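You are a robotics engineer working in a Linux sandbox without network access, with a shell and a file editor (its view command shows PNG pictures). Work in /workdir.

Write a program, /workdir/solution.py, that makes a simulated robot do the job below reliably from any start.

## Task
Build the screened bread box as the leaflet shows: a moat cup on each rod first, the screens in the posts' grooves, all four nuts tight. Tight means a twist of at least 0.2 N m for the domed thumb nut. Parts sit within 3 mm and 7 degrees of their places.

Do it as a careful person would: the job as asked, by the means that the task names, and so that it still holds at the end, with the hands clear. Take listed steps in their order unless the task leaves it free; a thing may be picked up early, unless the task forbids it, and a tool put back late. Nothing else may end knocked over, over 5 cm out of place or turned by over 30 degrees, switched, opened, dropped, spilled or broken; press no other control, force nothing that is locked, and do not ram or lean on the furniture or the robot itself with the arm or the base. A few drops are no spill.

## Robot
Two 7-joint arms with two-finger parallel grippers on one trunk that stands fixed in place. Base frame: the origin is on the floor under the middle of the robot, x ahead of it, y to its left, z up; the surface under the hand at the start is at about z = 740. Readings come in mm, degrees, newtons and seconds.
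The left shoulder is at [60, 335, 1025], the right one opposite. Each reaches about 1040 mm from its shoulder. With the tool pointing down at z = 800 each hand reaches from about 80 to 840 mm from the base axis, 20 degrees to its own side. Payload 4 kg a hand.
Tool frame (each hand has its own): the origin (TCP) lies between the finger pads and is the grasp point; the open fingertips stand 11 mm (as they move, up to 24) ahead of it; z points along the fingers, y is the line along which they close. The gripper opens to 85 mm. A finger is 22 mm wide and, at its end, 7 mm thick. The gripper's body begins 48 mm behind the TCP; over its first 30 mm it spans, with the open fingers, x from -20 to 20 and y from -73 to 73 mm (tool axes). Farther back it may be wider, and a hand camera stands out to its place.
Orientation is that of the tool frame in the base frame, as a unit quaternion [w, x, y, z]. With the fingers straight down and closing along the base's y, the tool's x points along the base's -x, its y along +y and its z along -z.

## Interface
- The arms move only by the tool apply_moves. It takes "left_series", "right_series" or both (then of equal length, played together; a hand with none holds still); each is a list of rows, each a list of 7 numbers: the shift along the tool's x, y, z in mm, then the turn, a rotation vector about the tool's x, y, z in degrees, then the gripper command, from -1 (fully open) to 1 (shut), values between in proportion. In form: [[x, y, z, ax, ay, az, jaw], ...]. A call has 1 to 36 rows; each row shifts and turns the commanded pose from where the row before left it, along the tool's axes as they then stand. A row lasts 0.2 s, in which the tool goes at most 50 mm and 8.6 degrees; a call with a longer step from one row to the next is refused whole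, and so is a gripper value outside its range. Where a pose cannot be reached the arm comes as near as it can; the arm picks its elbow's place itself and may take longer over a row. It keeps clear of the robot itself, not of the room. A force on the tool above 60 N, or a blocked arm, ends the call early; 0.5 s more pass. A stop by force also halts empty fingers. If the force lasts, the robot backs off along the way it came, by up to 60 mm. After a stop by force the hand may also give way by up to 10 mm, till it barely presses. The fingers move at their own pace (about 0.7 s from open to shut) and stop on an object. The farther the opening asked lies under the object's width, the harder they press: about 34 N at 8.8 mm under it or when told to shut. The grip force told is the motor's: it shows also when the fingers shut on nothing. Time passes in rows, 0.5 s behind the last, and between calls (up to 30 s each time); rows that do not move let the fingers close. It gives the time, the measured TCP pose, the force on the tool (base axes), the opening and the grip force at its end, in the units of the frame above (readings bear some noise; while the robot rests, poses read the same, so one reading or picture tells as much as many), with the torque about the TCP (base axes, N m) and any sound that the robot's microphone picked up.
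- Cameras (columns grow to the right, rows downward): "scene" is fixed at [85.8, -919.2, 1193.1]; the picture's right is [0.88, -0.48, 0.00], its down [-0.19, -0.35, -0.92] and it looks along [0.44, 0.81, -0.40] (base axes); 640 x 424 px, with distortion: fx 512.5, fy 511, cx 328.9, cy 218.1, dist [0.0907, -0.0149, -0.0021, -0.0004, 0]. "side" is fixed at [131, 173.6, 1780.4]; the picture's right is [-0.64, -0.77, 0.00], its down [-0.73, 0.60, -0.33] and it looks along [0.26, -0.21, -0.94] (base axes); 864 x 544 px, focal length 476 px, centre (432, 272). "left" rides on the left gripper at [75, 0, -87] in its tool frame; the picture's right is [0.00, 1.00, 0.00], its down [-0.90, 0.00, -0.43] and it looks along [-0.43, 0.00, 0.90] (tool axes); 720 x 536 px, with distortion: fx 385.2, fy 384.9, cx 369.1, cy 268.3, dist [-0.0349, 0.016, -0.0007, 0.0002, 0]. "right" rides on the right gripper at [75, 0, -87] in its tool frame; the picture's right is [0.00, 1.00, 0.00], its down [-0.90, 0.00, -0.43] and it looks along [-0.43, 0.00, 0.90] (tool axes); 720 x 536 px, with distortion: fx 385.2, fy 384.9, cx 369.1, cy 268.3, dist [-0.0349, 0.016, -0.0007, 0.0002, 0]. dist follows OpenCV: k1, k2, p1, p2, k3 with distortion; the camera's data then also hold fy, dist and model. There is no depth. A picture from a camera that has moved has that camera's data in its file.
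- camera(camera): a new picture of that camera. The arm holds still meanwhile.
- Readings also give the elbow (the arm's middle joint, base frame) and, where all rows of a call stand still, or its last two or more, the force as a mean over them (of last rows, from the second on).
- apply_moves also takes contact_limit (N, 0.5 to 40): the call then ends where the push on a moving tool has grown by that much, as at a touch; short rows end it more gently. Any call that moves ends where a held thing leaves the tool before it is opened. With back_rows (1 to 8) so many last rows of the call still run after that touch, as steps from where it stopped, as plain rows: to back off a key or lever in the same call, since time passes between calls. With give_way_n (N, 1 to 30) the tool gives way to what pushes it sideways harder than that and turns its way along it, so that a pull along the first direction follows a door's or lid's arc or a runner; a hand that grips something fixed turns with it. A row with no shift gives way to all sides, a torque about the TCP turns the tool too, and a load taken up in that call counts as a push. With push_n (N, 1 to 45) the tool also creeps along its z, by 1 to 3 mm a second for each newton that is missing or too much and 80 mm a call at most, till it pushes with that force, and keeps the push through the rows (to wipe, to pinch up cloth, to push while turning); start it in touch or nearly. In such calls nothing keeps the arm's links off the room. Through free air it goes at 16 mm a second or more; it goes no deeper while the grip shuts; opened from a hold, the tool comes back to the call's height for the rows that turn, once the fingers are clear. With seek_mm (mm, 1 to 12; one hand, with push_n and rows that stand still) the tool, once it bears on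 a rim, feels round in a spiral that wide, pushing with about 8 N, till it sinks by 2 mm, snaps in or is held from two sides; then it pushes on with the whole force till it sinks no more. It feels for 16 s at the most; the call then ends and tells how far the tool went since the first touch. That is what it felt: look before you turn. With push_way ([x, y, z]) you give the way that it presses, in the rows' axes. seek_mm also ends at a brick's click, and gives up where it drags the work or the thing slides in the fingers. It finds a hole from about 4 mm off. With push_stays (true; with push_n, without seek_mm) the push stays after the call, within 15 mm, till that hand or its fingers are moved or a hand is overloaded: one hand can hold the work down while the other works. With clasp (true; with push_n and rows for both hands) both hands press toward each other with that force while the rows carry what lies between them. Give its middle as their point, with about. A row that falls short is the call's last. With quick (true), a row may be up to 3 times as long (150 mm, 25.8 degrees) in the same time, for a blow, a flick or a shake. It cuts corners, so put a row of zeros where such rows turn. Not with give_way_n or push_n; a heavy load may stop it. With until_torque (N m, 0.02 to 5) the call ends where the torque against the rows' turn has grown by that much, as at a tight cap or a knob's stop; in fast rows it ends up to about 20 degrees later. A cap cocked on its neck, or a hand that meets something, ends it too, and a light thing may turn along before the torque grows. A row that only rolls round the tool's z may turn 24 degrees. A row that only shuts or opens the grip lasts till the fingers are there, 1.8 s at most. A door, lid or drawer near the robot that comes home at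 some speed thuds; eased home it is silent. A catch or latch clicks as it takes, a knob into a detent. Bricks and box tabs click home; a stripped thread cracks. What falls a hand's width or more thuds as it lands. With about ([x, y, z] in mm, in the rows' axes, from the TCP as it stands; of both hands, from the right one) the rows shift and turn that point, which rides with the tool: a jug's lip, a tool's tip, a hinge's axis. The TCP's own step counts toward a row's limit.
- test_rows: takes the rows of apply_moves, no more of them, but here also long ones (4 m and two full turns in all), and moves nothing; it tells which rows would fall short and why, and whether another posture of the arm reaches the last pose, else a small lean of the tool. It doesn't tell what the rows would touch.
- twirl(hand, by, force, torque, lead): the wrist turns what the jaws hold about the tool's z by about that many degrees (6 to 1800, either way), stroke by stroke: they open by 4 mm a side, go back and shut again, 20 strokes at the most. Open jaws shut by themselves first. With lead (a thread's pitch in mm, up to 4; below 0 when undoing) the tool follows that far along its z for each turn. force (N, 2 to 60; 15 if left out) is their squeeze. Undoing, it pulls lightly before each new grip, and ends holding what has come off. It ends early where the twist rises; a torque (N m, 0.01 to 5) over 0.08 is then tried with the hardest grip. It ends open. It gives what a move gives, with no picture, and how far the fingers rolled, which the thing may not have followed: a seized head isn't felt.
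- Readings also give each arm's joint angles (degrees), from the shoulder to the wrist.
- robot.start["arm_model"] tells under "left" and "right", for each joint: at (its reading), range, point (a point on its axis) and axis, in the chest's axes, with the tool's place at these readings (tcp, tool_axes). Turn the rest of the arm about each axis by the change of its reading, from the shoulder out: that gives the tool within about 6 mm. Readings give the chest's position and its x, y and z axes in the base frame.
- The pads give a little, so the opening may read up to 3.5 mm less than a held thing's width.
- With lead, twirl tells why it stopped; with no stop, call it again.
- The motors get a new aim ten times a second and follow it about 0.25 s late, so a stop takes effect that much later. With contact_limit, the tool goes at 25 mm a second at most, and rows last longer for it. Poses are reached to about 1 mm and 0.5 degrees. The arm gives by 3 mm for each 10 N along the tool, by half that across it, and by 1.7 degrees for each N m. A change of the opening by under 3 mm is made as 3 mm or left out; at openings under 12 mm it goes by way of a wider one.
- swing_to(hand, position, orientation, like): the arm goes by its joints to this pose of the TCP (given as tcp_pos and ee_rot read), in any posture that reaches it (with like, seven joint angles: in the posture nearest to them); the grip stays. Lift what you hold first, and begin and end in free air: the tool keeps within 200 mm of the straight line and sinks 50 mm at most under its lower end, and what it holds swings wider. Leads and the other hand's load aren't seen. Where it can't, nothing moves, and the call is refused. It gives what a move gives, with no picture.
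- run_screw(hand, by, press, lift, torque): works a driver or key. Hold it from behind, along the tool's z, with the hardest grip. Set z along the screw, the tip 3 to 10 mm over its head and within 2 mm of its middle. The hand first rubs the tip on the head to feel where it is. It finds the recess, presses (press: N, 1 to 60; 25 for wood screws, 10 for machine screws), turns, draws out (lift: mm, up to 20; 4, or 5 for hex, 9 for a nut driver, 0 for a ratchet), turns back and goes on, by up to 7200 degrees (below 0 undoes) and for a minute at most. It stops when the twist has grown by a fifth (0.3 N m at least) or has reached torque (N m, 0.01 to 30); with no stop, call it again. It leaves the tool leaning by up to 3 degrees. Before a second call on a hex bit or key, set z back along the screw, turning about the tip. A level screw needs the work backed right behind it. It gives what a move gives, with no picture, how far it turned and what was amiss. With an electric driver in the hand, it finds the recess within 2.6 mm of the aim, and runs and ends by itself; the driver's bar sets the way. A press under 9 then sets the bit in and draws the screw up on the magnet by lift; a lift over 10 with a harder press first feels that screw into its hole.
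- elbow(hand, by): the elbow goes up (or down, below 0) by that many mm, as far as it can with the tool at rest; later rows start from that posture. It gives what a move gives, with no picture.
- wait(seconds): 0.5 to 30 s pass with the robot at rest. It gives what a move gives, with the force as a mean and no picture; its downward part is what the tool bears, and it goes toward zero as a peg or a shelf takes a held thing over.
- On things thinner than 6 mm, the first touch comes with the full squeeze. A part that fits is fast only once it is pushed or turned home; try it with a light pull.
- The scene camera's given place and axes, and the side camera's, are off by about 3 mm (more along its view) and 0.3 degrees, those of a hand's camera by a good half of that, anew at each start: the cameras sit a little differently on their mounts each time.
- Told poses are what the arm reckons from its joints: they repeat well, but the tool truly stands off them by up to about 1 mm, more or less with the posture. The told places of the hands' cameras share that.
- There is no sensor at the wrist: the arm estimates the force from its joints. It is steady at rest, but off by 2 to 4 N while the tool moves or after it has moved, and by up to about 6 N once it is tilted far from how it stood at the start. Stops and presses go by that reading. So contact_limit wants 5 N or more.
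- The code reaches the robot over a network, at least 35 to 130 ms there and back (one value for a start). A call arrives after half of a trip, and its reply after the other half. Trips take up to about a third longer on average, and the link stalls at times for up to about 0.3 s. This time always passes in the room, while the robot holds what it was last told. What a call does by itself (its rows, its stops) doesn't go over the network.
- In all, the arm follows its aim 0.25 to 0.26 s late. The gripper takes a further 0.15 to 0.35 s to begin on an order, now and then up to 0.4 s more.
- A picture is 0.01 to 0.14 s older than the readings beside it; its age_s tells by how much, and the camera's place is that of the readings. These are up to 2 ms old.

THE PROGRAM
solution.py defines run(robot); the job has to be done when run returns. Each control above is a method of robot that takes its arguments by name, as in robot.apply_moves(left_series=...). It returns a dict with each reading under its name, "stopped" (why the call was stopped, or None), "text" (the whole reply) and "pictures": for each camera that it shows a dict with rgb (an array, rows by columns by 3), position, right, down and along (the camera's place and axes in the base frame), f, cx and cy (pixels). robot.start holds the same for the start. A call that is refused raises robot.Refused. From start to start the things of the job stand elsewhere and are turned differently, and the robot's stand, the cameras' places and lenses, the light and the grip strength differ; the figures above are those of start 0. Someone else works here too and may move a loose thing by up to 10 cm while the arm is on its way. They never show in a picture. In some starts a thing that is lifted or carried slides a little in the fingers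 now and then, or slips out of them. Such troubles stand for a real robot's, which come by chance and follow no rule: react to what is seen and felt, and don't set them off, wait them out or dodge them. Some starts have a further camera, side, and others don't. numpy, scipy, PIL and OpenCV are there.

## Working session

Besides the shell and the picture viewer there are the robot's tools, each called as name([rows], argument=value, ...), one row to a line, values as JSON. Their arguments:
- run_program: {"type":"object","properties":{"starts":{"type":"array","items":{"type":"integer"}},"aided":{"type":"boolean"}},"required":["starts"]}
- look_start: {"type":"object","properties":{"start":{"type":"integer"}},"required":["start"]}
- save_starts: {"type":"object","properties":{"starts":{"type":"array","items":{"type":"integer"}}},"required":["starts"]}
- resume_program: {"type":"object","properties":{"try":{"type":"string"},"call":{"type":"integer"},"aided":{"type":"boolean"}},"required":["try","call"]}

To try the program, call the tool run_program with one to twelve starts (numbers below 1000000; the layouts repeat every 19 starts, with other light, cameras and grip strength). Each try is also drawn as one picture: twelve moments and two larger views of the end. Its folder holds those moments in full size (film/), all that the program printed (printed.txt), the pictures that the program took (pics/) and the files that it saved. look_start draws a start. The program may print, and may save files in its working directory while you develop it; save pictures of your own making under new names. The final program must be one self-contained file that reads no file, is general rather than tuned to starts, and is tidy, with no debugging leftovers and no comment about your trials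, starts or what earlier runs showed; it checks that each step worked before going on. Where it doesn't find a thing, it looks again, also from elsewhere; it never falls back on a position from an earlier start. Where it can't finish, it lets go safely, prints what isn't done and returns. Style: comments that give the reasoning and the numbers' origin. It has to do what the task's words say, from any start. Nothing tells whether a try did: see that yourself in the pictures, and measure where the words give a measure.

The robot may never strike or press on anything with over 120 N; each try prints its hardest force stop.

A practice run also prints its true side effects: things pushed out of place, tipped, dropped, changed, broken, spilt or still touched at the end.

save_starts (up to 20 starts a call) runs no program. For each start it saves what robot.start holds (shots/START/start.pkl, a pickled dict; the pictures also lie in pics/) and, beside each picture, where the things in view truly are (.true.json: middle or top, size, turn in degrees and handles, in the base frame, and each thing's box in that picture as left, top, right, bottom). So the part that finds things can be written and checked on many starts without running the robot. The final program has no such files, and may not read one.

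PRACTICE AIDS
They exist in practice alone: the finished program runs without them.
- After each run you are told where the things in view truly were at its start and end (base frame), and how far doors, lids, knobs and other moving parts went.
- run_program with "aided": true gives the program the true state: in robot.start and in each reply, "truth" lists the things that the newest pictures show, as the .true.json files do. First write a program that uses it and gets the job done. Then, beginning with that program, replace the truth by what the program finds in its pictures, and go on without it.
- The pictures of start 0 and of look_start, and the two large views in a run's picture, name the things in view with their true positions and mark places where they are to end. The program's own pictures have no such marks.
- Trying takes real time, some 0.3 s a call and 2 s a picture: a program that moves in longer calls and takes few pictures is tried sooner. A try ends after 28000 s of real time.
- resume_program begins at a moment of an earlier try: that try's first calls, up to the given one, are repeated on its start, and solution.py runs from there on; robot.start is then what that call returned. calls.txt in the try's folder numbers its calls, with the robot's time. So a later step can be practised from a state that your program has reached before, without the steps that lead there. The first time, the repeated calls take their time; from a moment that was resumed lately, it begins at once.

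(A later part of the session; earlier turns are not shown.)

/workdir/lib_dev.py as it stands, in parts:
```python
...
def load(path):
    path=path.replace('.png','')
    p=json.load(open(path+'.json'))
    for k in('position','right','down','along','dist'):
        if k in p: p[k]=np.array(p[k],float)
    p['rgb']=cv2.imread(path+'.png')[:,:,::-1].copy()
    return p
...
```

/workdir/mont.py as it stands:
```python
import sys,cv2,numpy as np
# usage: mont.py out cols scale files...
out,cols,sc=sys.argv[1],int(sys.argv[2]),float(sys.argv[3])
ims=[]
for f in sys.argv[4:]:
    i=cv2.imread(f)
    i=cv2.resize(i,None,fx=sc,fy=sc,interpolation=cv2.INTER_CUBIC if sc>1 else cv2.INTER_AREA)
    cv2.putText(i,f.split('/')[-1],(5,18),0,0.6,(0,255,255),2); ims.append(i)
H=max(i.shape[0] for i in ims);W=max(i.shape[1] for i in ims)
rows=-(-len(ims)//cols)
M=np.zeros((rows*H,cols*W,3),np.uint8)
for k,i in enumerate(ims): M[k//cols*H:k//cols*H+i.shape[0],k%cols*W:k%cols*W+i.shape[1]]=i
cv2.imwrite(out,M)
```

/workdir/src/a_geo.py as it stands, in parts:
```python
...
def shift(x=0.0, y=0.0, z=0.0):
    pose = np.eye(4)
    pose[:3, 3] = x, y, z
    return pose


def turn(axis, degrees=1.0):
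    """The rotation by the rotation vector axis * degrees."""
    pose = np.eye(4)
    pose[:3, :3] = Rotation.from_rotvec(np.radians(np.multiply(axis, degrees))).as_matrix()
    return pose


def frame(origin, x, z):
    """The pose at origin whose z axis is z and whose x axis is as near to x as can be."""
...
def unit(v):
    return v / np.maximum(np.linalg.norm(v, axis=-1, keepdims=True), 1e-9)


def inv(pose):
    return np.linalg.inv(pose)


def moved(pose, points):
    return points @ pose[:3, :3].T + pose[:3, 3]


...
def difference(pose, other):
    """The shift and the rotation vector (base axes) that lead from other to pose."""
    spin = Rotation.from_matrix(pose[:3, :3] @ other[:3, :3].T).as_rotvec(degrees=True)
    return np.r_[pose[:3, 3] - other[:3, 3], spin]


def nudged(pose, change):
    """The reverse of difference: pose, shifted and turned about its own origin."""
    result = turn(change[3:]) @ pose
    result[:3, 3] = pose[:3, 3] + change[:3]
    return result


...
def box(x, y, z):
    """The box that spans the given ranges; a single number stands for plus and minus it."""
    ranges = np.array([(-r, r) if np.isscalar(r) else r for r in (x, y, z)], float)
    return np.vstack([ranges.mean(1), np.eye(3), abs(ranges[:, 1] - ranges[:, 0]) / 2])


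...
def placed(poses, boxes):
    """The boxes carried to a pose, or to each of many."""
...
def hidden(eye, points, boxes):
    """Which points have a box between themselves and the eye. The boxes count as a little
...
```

View /workdir/v1.png

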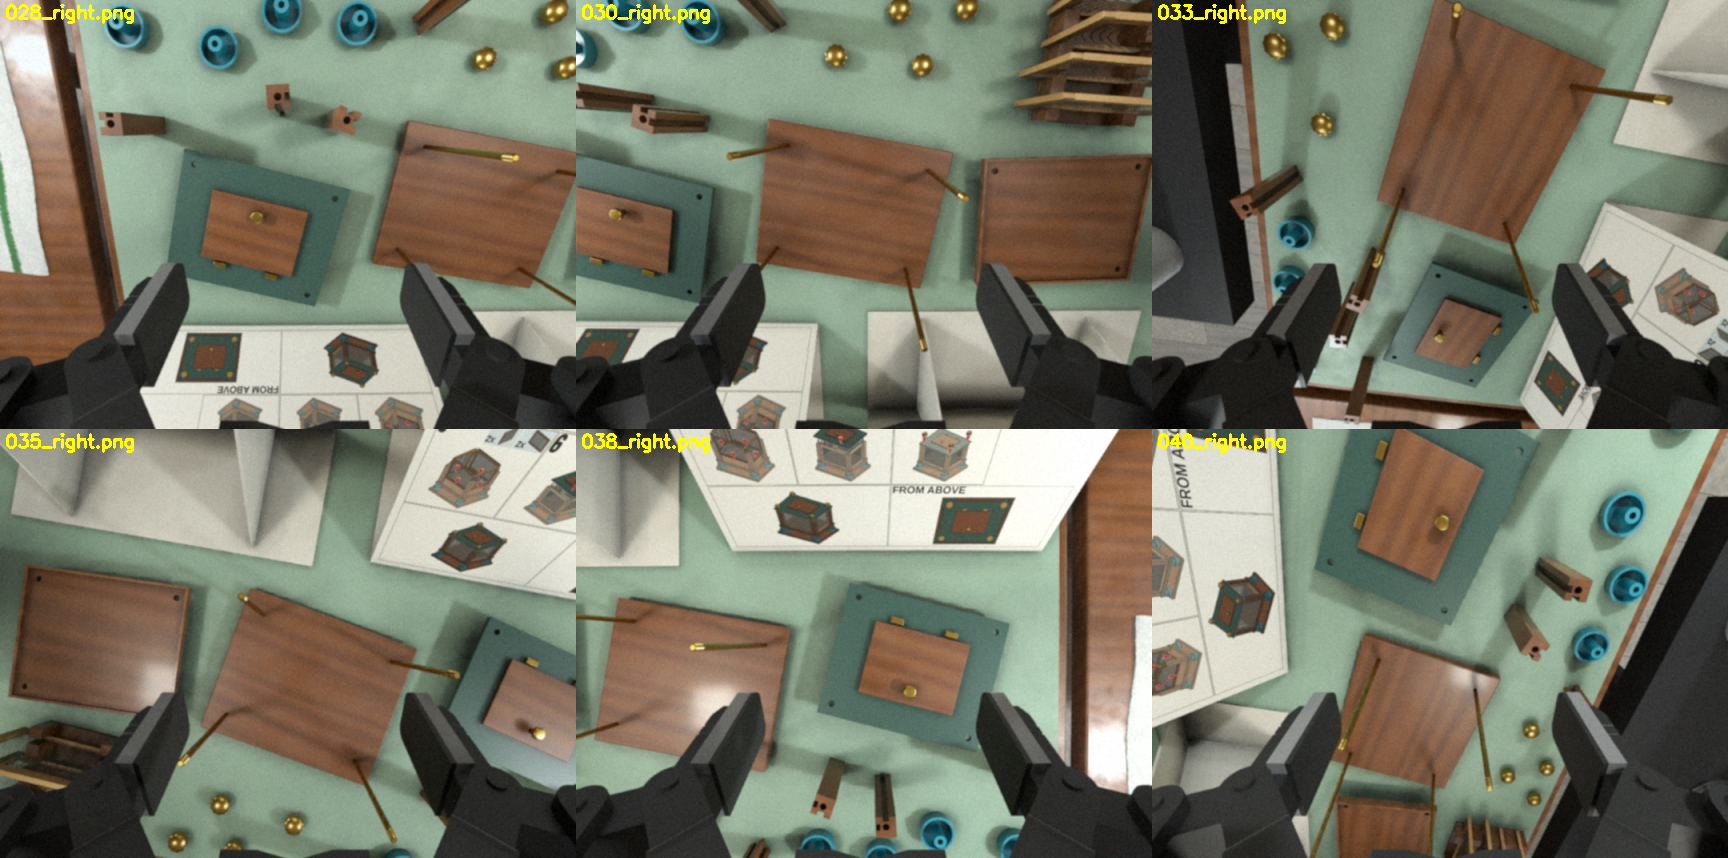

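```bash
cd /workdir && python mont.py v1.png 3 0.85 runs/017_start0/pics/008_left.png runs/017_start0/pics/018_right.png runs/017_start0/pics/024_right.png runs/016_start0/pics/297_right.png runs/016_start0/pics/304_left.png runs/016_start0/pics/315_right.png runs/016_start0/pics/314_left.png runs/015_start0/pics/162_right.png runs/015_start0/pics/177_right.png
```

```text
(no output)
```

View /workdir/v1.png

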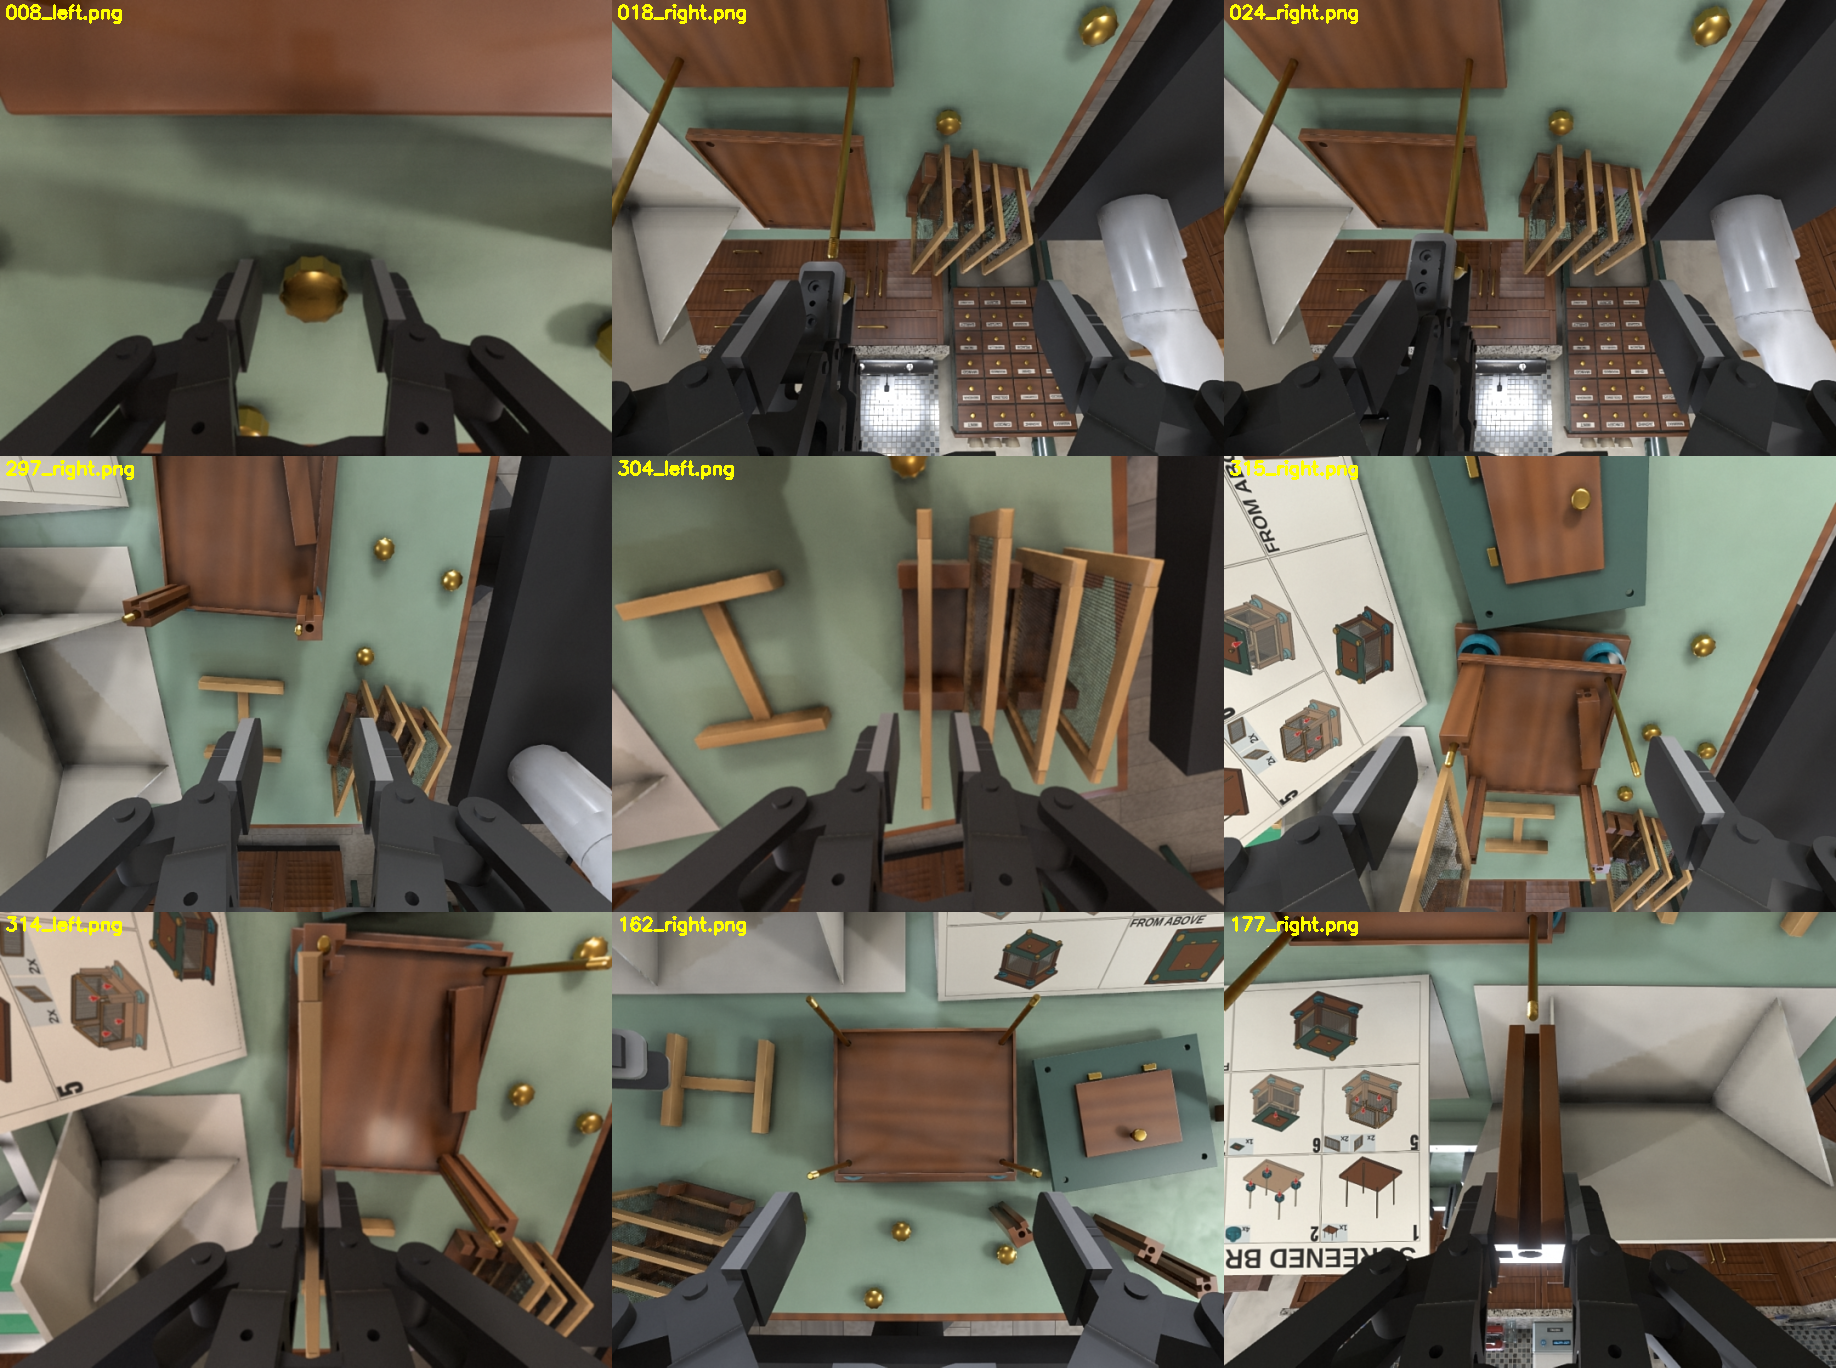

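```bash
cd /workdir && python - <<'E'
import pickle,numpy as np,cv2
from lib_dev import *
# enlarged crops for dimensions
def crop(f,x,y,r,s):
    im=cv2.imread(f)[max(y-r,0):y+r,max(x-r,0):x+r]; return cv2.resize(im,(s,s),interpolation=cv2.INTER_CUBIC)
a=[crop('runs/017_start0/pics/008_left.png',369,342,60,500),
crop('runs/017_start0/pics/018_right.png',572,40,40,500),
crop('runs/017_start0/pics/018_right.png',395,143,30,500),
crop('runs/016_start0/pics/314_left.png',380,50,50,500),
crop('runs/016_start0/pics/304_left.png',500,200,170,500),
crop('runs/017_start0/pics/018_right.png',430,230,90,500)]
cv2.imwrite('v1.png',np.vstack([np.hstack(a[:3]),np.hstack(a[3:])]))
E
python mont.py v2.png 3 0.7 runs/008_start0/pics/0{06,09,12,17,23,32}_right.png
```

```text
(no output)
```

View /workdir/v1.png

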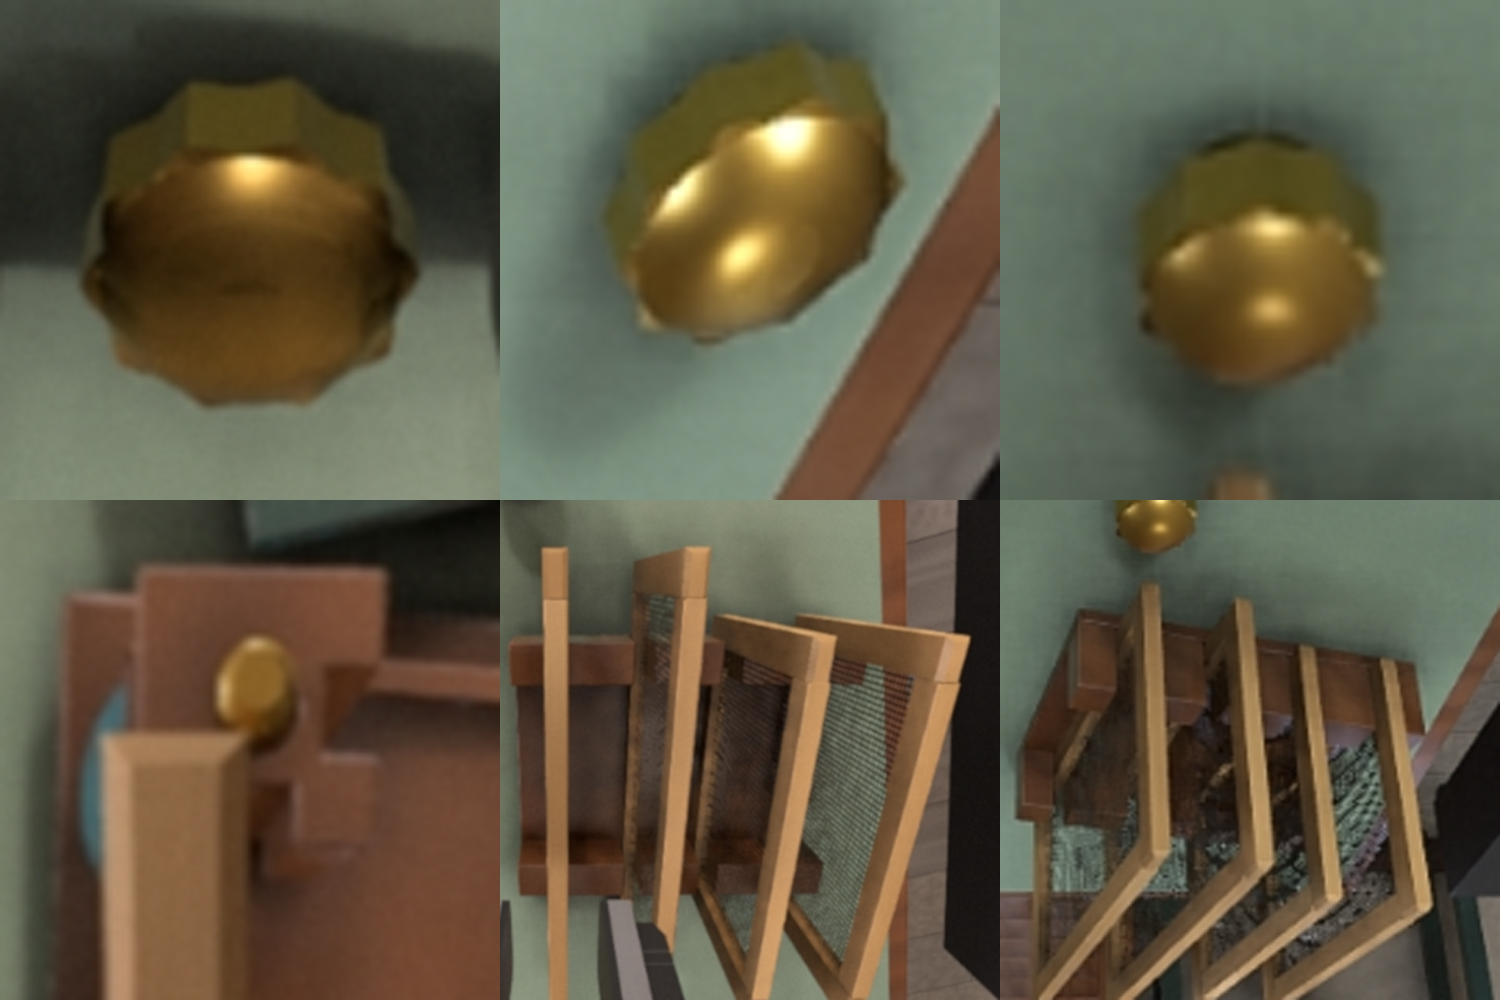

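View /workdir/v2.png

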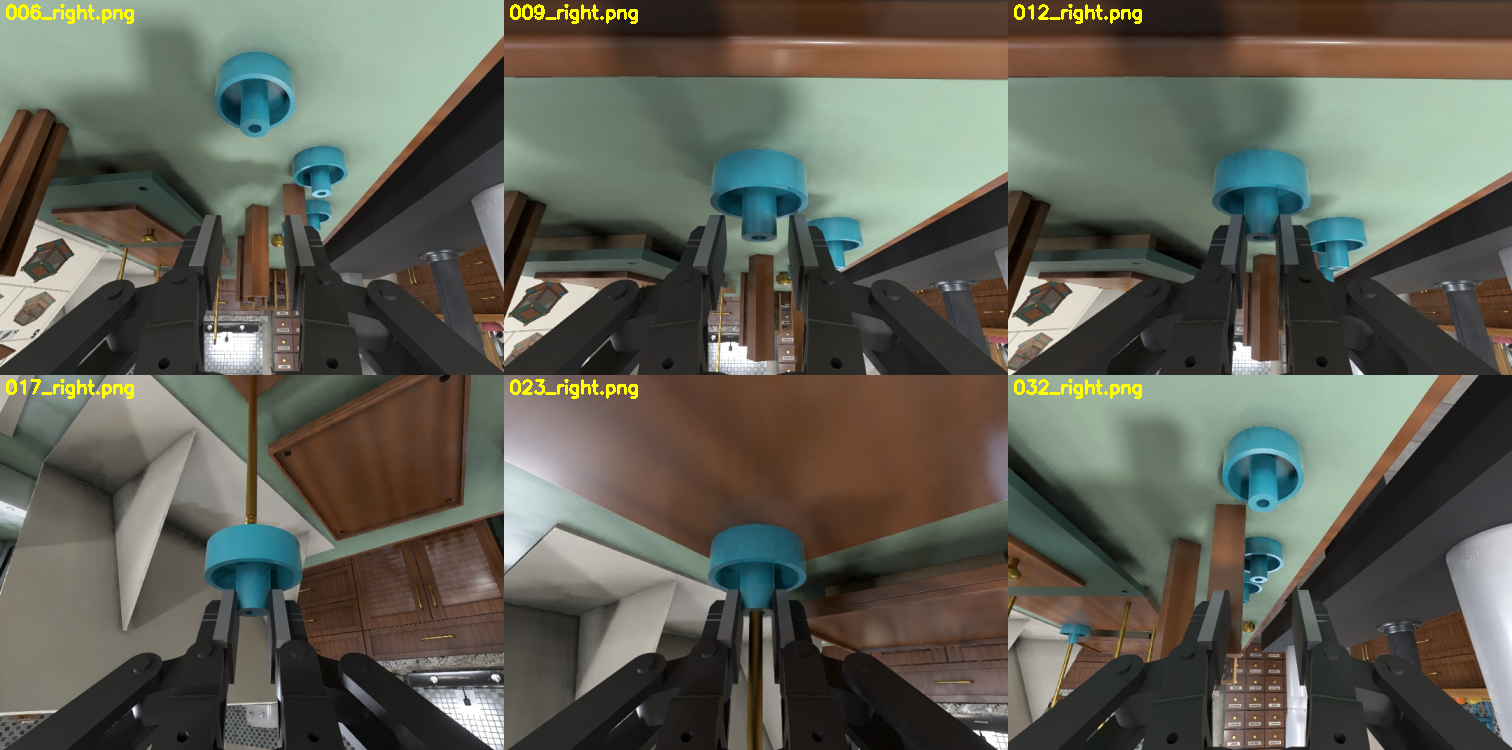

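```bash
cd /workdir && cat > src/b_shapes.py <<'E'


# ------------------------------------------------------------------ the kit
# Sizes were measured in hand camera pictures. A part's origin is the middle of its underside.

TABLE = 740.0
ROD_TIP, PLINTH_TOP = 181.0, 16.0                       # over the table
RODS = np.array([(90.0, 70), (90, -70), (-90, -70), (-90, 70)])
SIDE_BY_SIDE = turn(X, 90)                               # lays a prism's axis along y


def rectangle(x, y):
    return np.array([(x, y), (-x, y), (-x, -y), (x, -y)], float)


def circle(radius, middle=(0, 0)):
    count = 12 if radius < 5 else 32
    angles = np.arange(count) * 2 * np.pi / count
    return middle + radius / np.cos(np.pi / count) * np.column_stack([np.cos(angles), np.sin(angles)])


def prism(outline, low, high, parts='top foot sides', pose=np.eye(4), spacing=2.5):
    """Samples along the edges of an upright prism; a hole has its outline clockwise.
    A sample is a 5 x 3 array: the point, the edge's direction, the normals of the two faces that
    meet there, and flags (an edge of a round side shows only as its contour; the top outline)."""
    corners = np.column_stack([outline, np.zeros(len(outline))])
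    ahead = np.roll(corners, -1, 0)
    normals = np.cross(unit(ahead - corners), Z)
    edges = []
    for a, b, normal, before in zip(corners, ahead, normals, np.roll(normals, 1, 0)):
        if 'top' in parts:
            edges.append((a + high * Z, b + high * Z, Z, normal, (0, 1, 0)))
        if 'foot' in parts:
            edges.append((a + low * Z, b + low * Z, -Z, normal, (0, 0, 0)))
        if 'sides' in parts:
            edges.append((a + low * Z, a + high * Z, before, normal, (before @ normal > 0.5, 0, 0)))
    samples = []
    for a, b, one, other, flags in edges:
        count = max(round(np.linalg.norm(b - a) / spacing), 1)
        samples += [(a + (b - a) * (k + 0.5) / count, unit(b - a), one, other, flags) for k in range(count)]
    return placed(pose, np.array(samples, float))


def disc_boxes(radius, heights):
    """Boxes that together make the octagon inside a cylinder."""
    bar = box(radius * np.cos(np.pi / 8), radius * np.sin(np.pi / 8), heights)[None]
    return [placed(turn(Z, 45 * k), bar)[0] for k in range(4)]


def holes(height):
    return [prism(circle(4, rod)[::-1], 0, height, 'top') for rod in RODS]


class Shape:
    """A kind of thing: edges to see it by, boxes for what it hides and blocks, its colour, and
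    the turn about its z axis after which it looks the same (0 for a round thing)."""

    def __init__(self, name, colour, period, edges, boxes):
        self.name, self.colour, self.period = name, colour, period
        self.edges, self.boxes = np.concatenate(edges), np.array(boxes)
        self.height = self.edges[:, 0, 2].max()


def screen_shape(name, half):
    window = shift(z=52) @ SIDE_BY_SIDE
    return Shape(name, 'pine', 180,
                 [prism(rectangle(half, 3), 0, 104, spacing=4),
                  prism(rectangle(half - 10, 42)[::-1], -3, 3, 'top foot', window, 6)],
                 [box(half, 3, (0, 104))])


PLINTH = Shape('plinth', 'wood', 180,
               [prism(rectangle(118, 98), 0, PLINTH_TOP, 'top foot', spacing=6)]
               + [prism(circle(3, rod), PLINTH_TOP, ROD_TIP, 'top sides', spacing=5) for rod in RODS],
               [box(118, 98, (0, PLINTH_TOP))]
               + [box((x - 3, x + 3), (y - 3, y + 3), (PLINTH_TOP, ROD_TIP)) for x, y in RODS])
CUP = Shape('cup', 'teal', 0,
            [prism(circle(23), 0, 17), prism(circle(20)[::-1], 0, 17, 'top'),
             prism(circle(8), 4, 32, 'top sides'), prism(circle(3.7)[::-1], 0, 32, 'top')],
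            disc_boxes(23, (0, 17)) + disc_boxes(8, (0, 32)))
FLOOR = Shape('floor board', 'wood', 180,
              [prism(rectangle(105, 85), 0, 13, 'top foot', spacing=6),
               prism(rectangle(101, 81)[::-1], 8, 13, 'top', spacing=6)] + holes(8),
              [box(105, 85, (0, 8))] + [box(105, (s * 81, s * 85), (8, 13)) for s in (1, -1)]
              + [box((s * 101, s * 105), 85, (8, 13)) for s in (1, -1)])
POST = Shape('post', 'wood', 360,       # its grooves face its +x and +y
             [prism(np.array([(-11, -11), (11, -11), (11, -3.7), (6, -3.7), (6, 3.7), (11, 3.7), (11, 11),
                              (3.7, 11), (3.7, 6), (-3.7, 6), (-3.7, 11), (-11, 11)]), 0, 105),
              prism(circle(4)[::-1], 0, 105, 'top')],
             [box((-11, 6), (-11, 6), (0, 105)), box((3.7, 11), (3.7, 11), (0, 105)),
              box(11, (-11, -3.7), (0, 105)), box((-11, -3.7), 11, (0, 105))])
LONG_SCREEN, SHORT_SCREEN = screen_shape('long screen', 83), screen_shape('short screen', 63)
ROOF = Shape('roof', 'green', 360,      # the hatch's knob lies toward its -y
             [prism(rectangle(105, 85), 0, 8, 'top foot', spacing=6),
              prism(rectangle(61, 46), 8, 14, 'top', spacing=6),
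              prism(circle(7.5, (0, -28)), 14, 34, 'top')] + holes(8),
             [box(105, 85, (0, 8)), box(61, (-46, 54), (8, 14)), box(6, (-34, -22), (14, 34))])
NUT = Shape('nut', 'brass', 0,
            [prism(circle(12.4), 0, 14)],
            disc_boxes(13, (0, 14)) + disc_boxes(7, (0, 19)))
E
cat > src/d_sight.py <<'E'


# ------------------------------------------------------------------ measuring in pictures

class Link:
    """A pose relative to the link before it in a chain, with where it is expected and by how
    much it may be off that (shifts and turns along its own axes, as standard deviations)."""

    def __init__(self, pose, spread):
        self.pose, self.expected, self.spread = pose, pose, np.array(spread, float)


def chained(links):
    """The pose of each link of a chain in the base frame."""
    return list(itertools.accumulate((link.pose for link in links), np.matmul))


class Thing:
    """A thing that lies on the table, sits on another thing, or is held by an arm."""

    def __init__(self, shape, pose, spread, carrier=None):
        self.shape, self.link, self.carrier = shape, Link(pose, spread), carrier

    def links(self, shot=None):
        if self.carrier is None:
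            return [self.link]
        held_then = shot is not None and self.carrier in shot.tools
        return [shot.tools[self.carrier] if held_then else self.carrier.link, self.link]

    @property
    def pose(self):
        return chained(self.links())[-1]

    def boxes(self, shot=None):
        return placed(chained(self.links(shot))[-1], self.shape.boxes)


class Shot:
    """A hand camera's picture, with the arms as they stood."""

    def __init__(self, picture, arm):
        self.focal = np.array([picture['f'], picture['fy']])
        self.centre, self.distortion = np.array([picture['cx'], picture['cy']]), picture['dist']
        self.tools = {each: each.link for each in (arm, arm.other)}
        self.links = [arm.link, arm.mount]
        self.arms = np.concatenate([arm.boxes(camera=False), arm.other.boxes()])
        self.rgb = picture['rgb']
        # The root evens out the contrast of edges in light and in shade.
        self.tones = cv2.GaussianBlur(np.sqrt(self.rgb.astype(np.float32)), (0, 0), 0.7)

    @property
    def pose(self):
        return chained(self.links)[-1]

    def project(self, points):
        """Pixels of points, and whether they lie in the picture."""
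        local = moved(inv(self.pose), points)
        xy = np.clip(local[..., :2] / np.maximum(local[..., 2:], 1), -2, 2)
        k1, k2, p1, p2, k3 = self.distortion
        r2 = (xy ** 2).sum(-1, keepdims=True)
        xy = xy * (1 + r2 * (k1 + r2 * (k2 + r2 * k3)) + 2 * xy @ [[p2], [p1]]) + r2 * [p2, p1]
        pixels = xy * self.focal + self.centre
        inside = (pixels > 3) & (pixels < np.array(self.rgb.shape[1::-1]) - 4)
        return pixels, inside.all(-1) & (local[..., 2] > 20)


def sample(image, pixels):
    return cv2.remap(image, pixels.astype(np.float32), None, cv2.INTER_LINEAR, borderMode=cv2.BORDER_REPLICATE)


class Sighting:
    """The edges of one thing that should show in one shot, and for each of their samples the
    strongest edges that the picture has within reach (pixels) across it."""

    def __init__(self, thing, shot, screening, reach):
        links, camera = thing.links(shot), shot.pose
        pose, eye = chained(links)[-1], camera[:3, 3]
        edges = placed(pose, thing.shape.edges)
        facing = (edges[:, 2:4] @ (eye - edges[:, 0])[..., None])[..., 0] > 0
        keep = np.where(edges[:, 4, 0] > 0, facing[:, 0] != facing[:, 1], facing.any(1))
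        keep[keep] = shot.project(edges[keep, 0])[1]
        keep[keep] = ~hidden(eye, edges[keep, 0], screening)
        points, ways = edges[keep, 0], edges[keep, 1]
        self.thing, self.shot, self.index, self.count = thing, shot, np.flatnonzero(keep), len(points)
        if not self.count:
            return
        self.pixels = shot.project(points)[0]
        run = shot.project(points + ways)[0] - self.pixels
        along = unit(run)
        self.across = along[:, ::-1] * (1, -1)
        # Samples that crowd within 4 pixels, or lie on an inner crease, count for less.
        self.share = np.minimum(np.linalg.norm(run, axis=1) * 0.7, 1) * np.where(facing[keep].all(1), 0.5, 1)
        self.offsets, self.strengths = self.peaks(along, reach)

        # How each sample moves across its edge (pixels) with each link of the two chains.
        slope = np.column_stack([((shot.project(points + 0.1 * axis)[0] - self.pixels) * self.across).sum(1)
                                 for axis in (X, Y, Z)]) * 10
        self.slopes = {}
        for sign, chain in (1, links), (-1, shot.links):
            for link, at in zip(chain, chained(chain)):
                block = np.hstack([slope @ at[:3, :3], np.radians(np.cross(points - at[:3, 3], slope)) @ at[:3, :3]])
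                self.slopes[link] = self.slopes.get(link, 0) + sign * block

    def peaks(self, along, reach):
        ticks = np.arange(-reach - 1, reach + 1.1, 0.5)
        line = self.pixels[:, None] + ticks[:, None] * self.across[:, None]
        strips = [sample(self.shot.tones, line + side * along[:, None]) for side in (-1.5, 0, 1.5)]
        mean = sum(strips) / 3
        rise = np.linalg.norm(mean[:, 2:] - mean[:, :-2], axis=2)
        slant = np.linalg.norm(strips[2] - strips[0], axis=2)[:, 2:-2] / 3
        left, middle, right = rise[:, :-2], rise[:, 1:-1], rise[:, 2:]
        power = np.where((middle > left) & (middle >= right), np.maximum(middle - 1.5 * slant, 0), 0)
        where = ticks[2:-2] + 0.25 * (left - right) / np.minimum(left - 2 * middle + right, -1e-6)
        best = np.argsort(-power, axis=1)[:, :2 + int(reach) // 2]
        power = np.take_along_axis(power, best, 1)
        return np.take_along_axis(where, best, 1), power ** 2 / (power ** 2 + 0.4 ** 2)   # grain gives about 0.1

    def pull(self, moves, blur):
        """For samples moved by so many pixels: how well each sits on an edge, and where that is."""
        weights = self.strengths * np.exp(-0.5 * ((self.offsets - moves[..., None]) / blur) ** 2)
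        return weights.max(-1), (weights * self.offsets).sum(-1) / (weights.sum(-1) + 1e-9)


def sightings(things, shots, others, reach):
    found = []
    for shot in shots:
        screening = np.concatenate([shot.arms] + [each.boxes(shot) for each in {*things, *others}])
        found += [Sighting(thing, shot, screening, reach) for thing in things]
    return [each for each in found if each.count > 3]


def agreement(seen):
    """The share of the edges in view that the pictures bear out."""
    total = sum(each.share.sum() for each in seen)
    return sum(each.share @ each.pull(np.zeros(1), 1.0)[0] for each in seen) / (total + 3)


def step_link(link, change):
    link.pose = link.pose @ nudged(np.eye(4), change)


def search(thing, shots, others, spread):
    """Moves a thing to where its edges match best, within about spread (six standard deviations)."""
    seen = sightings([thing], shots, others, 14)
    if not seen:
        return
    slopes = [each.slopes[thing.link] * spread for each in seen]
    tries = np.random.default_rng(0).normal(size=(300, 6)) * np.linspace(0, 1.3, 300)[:, None]
    for blur, kept in (2.5, 40), (2.0, 20), (1.5, 20), (1.2, 10), (1.0, 10), (0.8, 1):
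        normal, pull, score = np.eye(6), 0, -0.5 * (tries ** 2).sum(1)
        for each, slope in zip(seen, slopes):
            match, target = each.pull(tries @ slope.T, blur)
            weight = each.share * match / (match + 0.1)
            normal = normal + (weight[:, None] * slope.T) @ slope
            pull, score = pull + (weight * target) @ slope, score + match @ each.share
        tries = np.linalg.solve(normal, pull[..., None])[np.argsort(-score)[:kept], :, 0]
    step_link(thing.link, tries[0] * spread)


def fit(things, shots, others=(), blurs=(1.5, 1.0, 0.7)):
    """Adjusts things, tools and camera mounts together so that the things' edges fall on the
    pictures' edges, each within its spread. Returns the sightings as they then are."""
    for blur in blurs:
        seen = sightings(things, shots, others, 2 + 2 * blur)
        links = list(dict.fromkeys(link for each in seen for link in each.slopes))
        if not links:
            return seen
        columns = [np.concatenate([6 * links.index(link) + np.arange(6) for link in each.slopes]) for each in seen]
        slopes = [np.hstack(list(each.slopes.values())) for each in seen]
        stiffness = np.concatenate([link.spread for link in links]) ** -2
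        back = np.concatenate([difference(inv(link.pose) @ link.expected, np.eye(4)) for link in links])
        change = np.zeros(len(back))
        for _ in range(4):
            normal, pull = np.diag(stiffness), stiffness * back
            for each, slope, column in zip(seen, slopes, columns):
                match, target = each.pull(slope @ change[column], blur)
                weight = each.share * match / (match + 0.1)     # a sample is good to about a pixel
                normal[np.ix_(column, column)] += (weight * slope.T) @ slope
                pull[column] += (weight * target) @ slope
            change = np.linalg.solve(normal, pull)
        for link, part in zip(links, change.reshape(-1, 6)):
            step_link(link, part)
    return sightings(things, shots, others, 3)
E
python - <<'E'
import pickle,numpy as np
exec(open('/workdir/src/a_geo.py').read())
for run in ['018_start20','018_start21','019_start33']:
  L=pickle.load(open(f'/workdir/runs/{run}/log.pkl','rb'))
  st={}
  for i,(n,k,r) in enumerate(L):
    st.update(r)
    if n=='camera':
        c=k['camera'];p=r['pictures'][c]
        w,x,y,z=st[c+'_ee_rot'];T=shift(*st[c+'_tcp_pos']);T[:3,:3]=Rotation.from_quat([x,y,z,w]).as_matrix()
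        C=frame(p['position'],p['right'],p['along'])
        M=inv(T)@C
        print(i,c,M[:3,3].round(2),M[:3,2].round(4),M[:3,0].round(4),st[c+'_ee_rot'])
        if i>12:break
E
```

```text
7 left [ 73.92   0.35 -87.7 ] [-0.429  -0.001   0.9033] [-6.e-04  1.e+00  8.e-04] [-0.088, -0.002, 0.996, 0.001]
9 left [ 74.02   0.78 -87.68] [-0.4288 -0.0016  0.9034] [-2.3e-03  1.0e+00  6.0e-04] [-0.088, -0.003, 0.996, 0.001]
11 left [ 74.43  -1.   -87.39] [-0.4314  0.0015  0.9022] [ 6.0e-04  1.0e+00 -1.4e-03] [-0.001, -0.642, 0.767, -0.001]
13 left [ 75.7   -0.51 -87.51] [-4.303e-01  7.000e-04  9.027e-01] [-0.001   1.     -0.0013] [0.02, 0.973, -0.087, 0.214]
7 left [ 75.01   1.01 -87.52] [-0.4306  0.0014  0.9025] [ 0.001  1.    -0.001] [-0.087, 0.0, 0.996, -0.001]
9 left [ 74.75   0.91 -87.24] [-0.4308 -0.0021  0.9024] [-8.e-04  1.e+00  2.e-03] [-0.088, -0.001, 0.996, 0.002]
11 left [ 74.13  -0.44 -87.6 ] [-0.4316  0.0013  0.9021] [ 2.0e-04  1.0e+00 -1.4e-03] [-0.001, -0.643, 0.766, -0.002]
13 left [ 75.46  -1.15 -87.67] [-4.305e-01 -4.000e-04  9.026e-01] [4.e-04 1.e+00 6.e-04] [0.019, 0.973, -0.087, 0.215]
7 left [ 73.95   0.2  -87.88] [-4.313e-01 -4.000e-04  9.022e-01] [-1.2e-03  1.0e+00 -1.0e-04] [-0.089, -0.003, 0.996, 0.0]
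9 left [ 73.82   0.31 -87.65] [-4.296e-01  8.000e-04  9.030e-01] [ 4.e-04  1.e+00 -7.e-04] [-0.086, 0.0, 0.996, -0.001]
11 left [ 74.62  -0.98 -87.77] [-0.4308 -0.0015  0.9025] [4.0e-04 1.0e+00 1.8e-03] [-0.002, -0.642, 0.767, 0.0]
13 left [ 76.49  -0.27 -87.22] [-0.4296 -0.001   0.903 ] [-1.4e-03  1.0e+00  4.0e-04] [0.02, 0.973, -0.083, 0.216]
```

```bash
cd /workdir && python - <<'E'
import pickle,numpy as np
exec(open('/workdir/src/a_geo.py').read())
np.set_printoptions(suppress=True,linewidth=150)
CAMERA = frame((75, 0, -87), Y, np.array([-0.4309, 0, 0.9024])) 
for run in ['018_start20','019_start33']:
  L=pickle.load(open(f'/workdir/runs/{run}/log.pkl','rb'))
  st={}
  for i,(n,k,r) in enumerate(L):
    st.update(r)
    if n in('camera','start') or r.get('pictures'):
      for c in r['pictures']:
        if c not in('left','right'): continue
        p=r['pictures'][c]
        w,x,y,z=st[c+'_ee_rot'];T=shift(*st[c+'_tcp_pos']);T[:3,:3]=Rotation.from_quat([x,y,z,w]).as_matrix()
        C=frame(p['position'],p['right'],p['along'])
        print(i,n,c,difference(C,T@CAMERA).round(2),(inv(T)@C)[:3,3].round(2),p['position'],st[c+'_tcp_pos'])
E
sed -n 1,14p runs/018_start20/calls.txt | cut -c1-200
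```

```text
0 start right [ 0.4   0.3   0.3  -0.06  0.04 -0.01] [ 74.6   0.3 -87.3] [ 411.7 -395.2 1097.3] [486.3, -395.5, 1010.0]
0 start left [ 1.    0.8   0.7  -0.03  0.13 -0.06] [ 74.    0.8 -87.7] [ 461.4   91.6 1082.4] [535.4, 90.8, 994.7]
7 camera left [ 1.18  0.35  0.5  -0.05  0.12 -0.03] [ 73.92   0.35 -87.7 ] [ 401.5  329.8 1151.2] [458.9, 329.9, 1051.9]
9 camera left [ 1.08  0.79  0.5  -0.06  0.13 -0.13] [ 74.02   0.78 -87.68] [ 401.9   61.4 1150.7] [459.4, 61.2, 1051.4]
11 camera left [1.08 0.38 0.39 0.05 0.08 0.03] [ 74.43  -1.   -87.39] [ 451.    20.  1120.8] [463.1, 93.2, 1033.2]
13 camera left [ 0.51  0.43  0.76 -0.05 -0.03 -0.08] [ 75.7   -0.51 -87.51] [ 561.    59.8 1160.5] [529.4, 64.8, 1049.3]
15 camera left [ 1.03  0.32  0.52  0.03 -0.05 -0.01] [ 76.15  -0.33 -87.03] [ 561.   330.  1161.1] [528.9, 329.8, 1050.0]
17 camera left [ 1.23  0.68  0.79  0.02  0.06 -0.01] [ 75.89   1.09 -87.78] [ 501.6  400.  1120.6] [487.3, 325.6, 1032.7]
21 camera right [ 0.29  0.1   0.38 -0.    0.08 -0.  ] [ 74.79   0.1  -87.43] [ 400.4 -329.3 1150.7] [458.5, -329.8, 1051.4]
23 camera right [ 1.18 -0.05  0.03  0.01  0.05 -0.07] [ 73.85  -0.05 -87.23] [ 400.8  -60.2 1150.1] [458.6, -60.2, 1051.5]
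25 camera right [ 0.18 -0.03  0.1   0.02  0.05 -0.02] [ 74.94   0.17 -87.1 ] [ 450.4  -19.8 1120.4] [462.9, -93.8, 1033.4]
27 camera right [ 0.56  0.42 -0.16 -0.04  0.04 -0.01] [ 75.5   -0.31 -86.59] [ 560.2  -58.9 1160.2] [529.0, -65.0, 1049.8]
29 camera right [ 0.31 -0.2  -0.02 -0.03 -0.02 -0.2 ] [ 75.27   0.21 -86.85] [ 560.8 -330.5 1160. ] [529.2, -330.0, 1049.5]
31 camera right [ 0.36  0.14  0.32 -0.04 -0.03 -0.07] [ 74.92  -0.38 -87.32] [ 500.9 -399.1 1120.4] [487.3, -325.4, 1033.1]
0 start right [ 0.3   0.15  0.    0.04  0.03 -0.07] [ 74.7    0.15 -87.  ] [ 379.2 -298.9 1165.9] [453.9, -298.9, 1078.9]
0 start left [ 1.23  0.15  0.25  0.04  0.04 -0.01] [ 73.77   0.15 -87.25] [ 372.8  109.  1131.5] [446.4, 108.5, 1044.1]
7 camera left [ 1.19  0.2   0.68 -0.01 -0.03 -0.07] [ 73.95   0.2  -87.88] [ 401.6  330.5 1150.9] [458.8, 330.7, 1051.3]
9 camera left [1.28 0.31 0.43 0.04 0.08 0.02] [ 73.82   0.31 -87.65] [ 401.4   61.2 1150.7] [459.1, 60.7, 1051.7]
11 camera left [ 1.04  0.21  0.77 -0.03 -0.1   0.02] [ 74.62  -0.98 -87.77] [ 450.5   20.6 1120.8] [462.4, 94.0, 1032.8]
13 camera left [ 1.28  0.06  0.83  0.04 -0.09 -0.06] [ 76.49  -0.27 -87.22] [ 561.    60.2 1161.3] [529.0, 65.1, 1049.9]
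15 camera left [ 1.05 -0.3   0.45  0.09 -0.04 -0.06] [ 76.14   0.29 -86.97] [ 561.8  329.9 1160.6] [529.2, 329.9, 1049.7]
17 camera left [ 1.49 -0.53  0.6   0.14 -0.06 -0.02] [ 74.74   1.56 -87.61] [ 501.7  399.1 1120.8] [487.1, 325.9, 1033.1]
21 camera right [ 0.47  0.1   0.35 -0.02  0.03 -0.02] [ 74.59   0.1  -87.42] [ 400.  -329.7 1150.2] [458.7, -329.8, 1051.4]
23 camera right [ 0.28 -0.19 -0.27  0.22  0.03  0.11] [ 74.68  -0.19 -86.78] [ 400.3  -58.9 1149.8] [459.0, -59.4, 1051.5]
25 camera right [ 0.73 -0.58  0.32  0.07  0.04  0.03] [ 74.3    0.62 -87.32] [ 450.7  -19.9 1120.4] [463.0, -93.2, 1033.1]
27 camera right [ 0.32 -0.11  0.19  0.01  0.07 -0.14] [ 75.35   0.17 -87.05] [ 560.9  -60.  1160.5] [529.7, -65.2, 1049.8]
29 camera right [ 0.53 -0.52  0.42 -0.05  0.03  0.03] [ 75.65   0.53 -87.15] [ 561.  -328.7 1160.1] [529.4, -328.3, 1049.1]
31 camera right [ 0.74 -0.05 -0.23  0.02 -0.03 -0.03] [ 75.18  -0.72 -86.77] [ 501.4 -399.5 1120.7] [487.5, -326.0, 1033.6]
1 1.6 s apply_moves
2 2.8 s apply_moves
3 11.3 s swing_to
4 19.8 s swing_to
5 27.6 s swing_to
6 28.4 s apply_moves
7 28.5 s camera
8 31.3 s apply_moves
9 31.4 s camera
10 35.0 s apply_moves
11 35.0 s camera
12 38.0 s apply_moves
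13 38.1 s camera
14 40.1 s apply_moves
```

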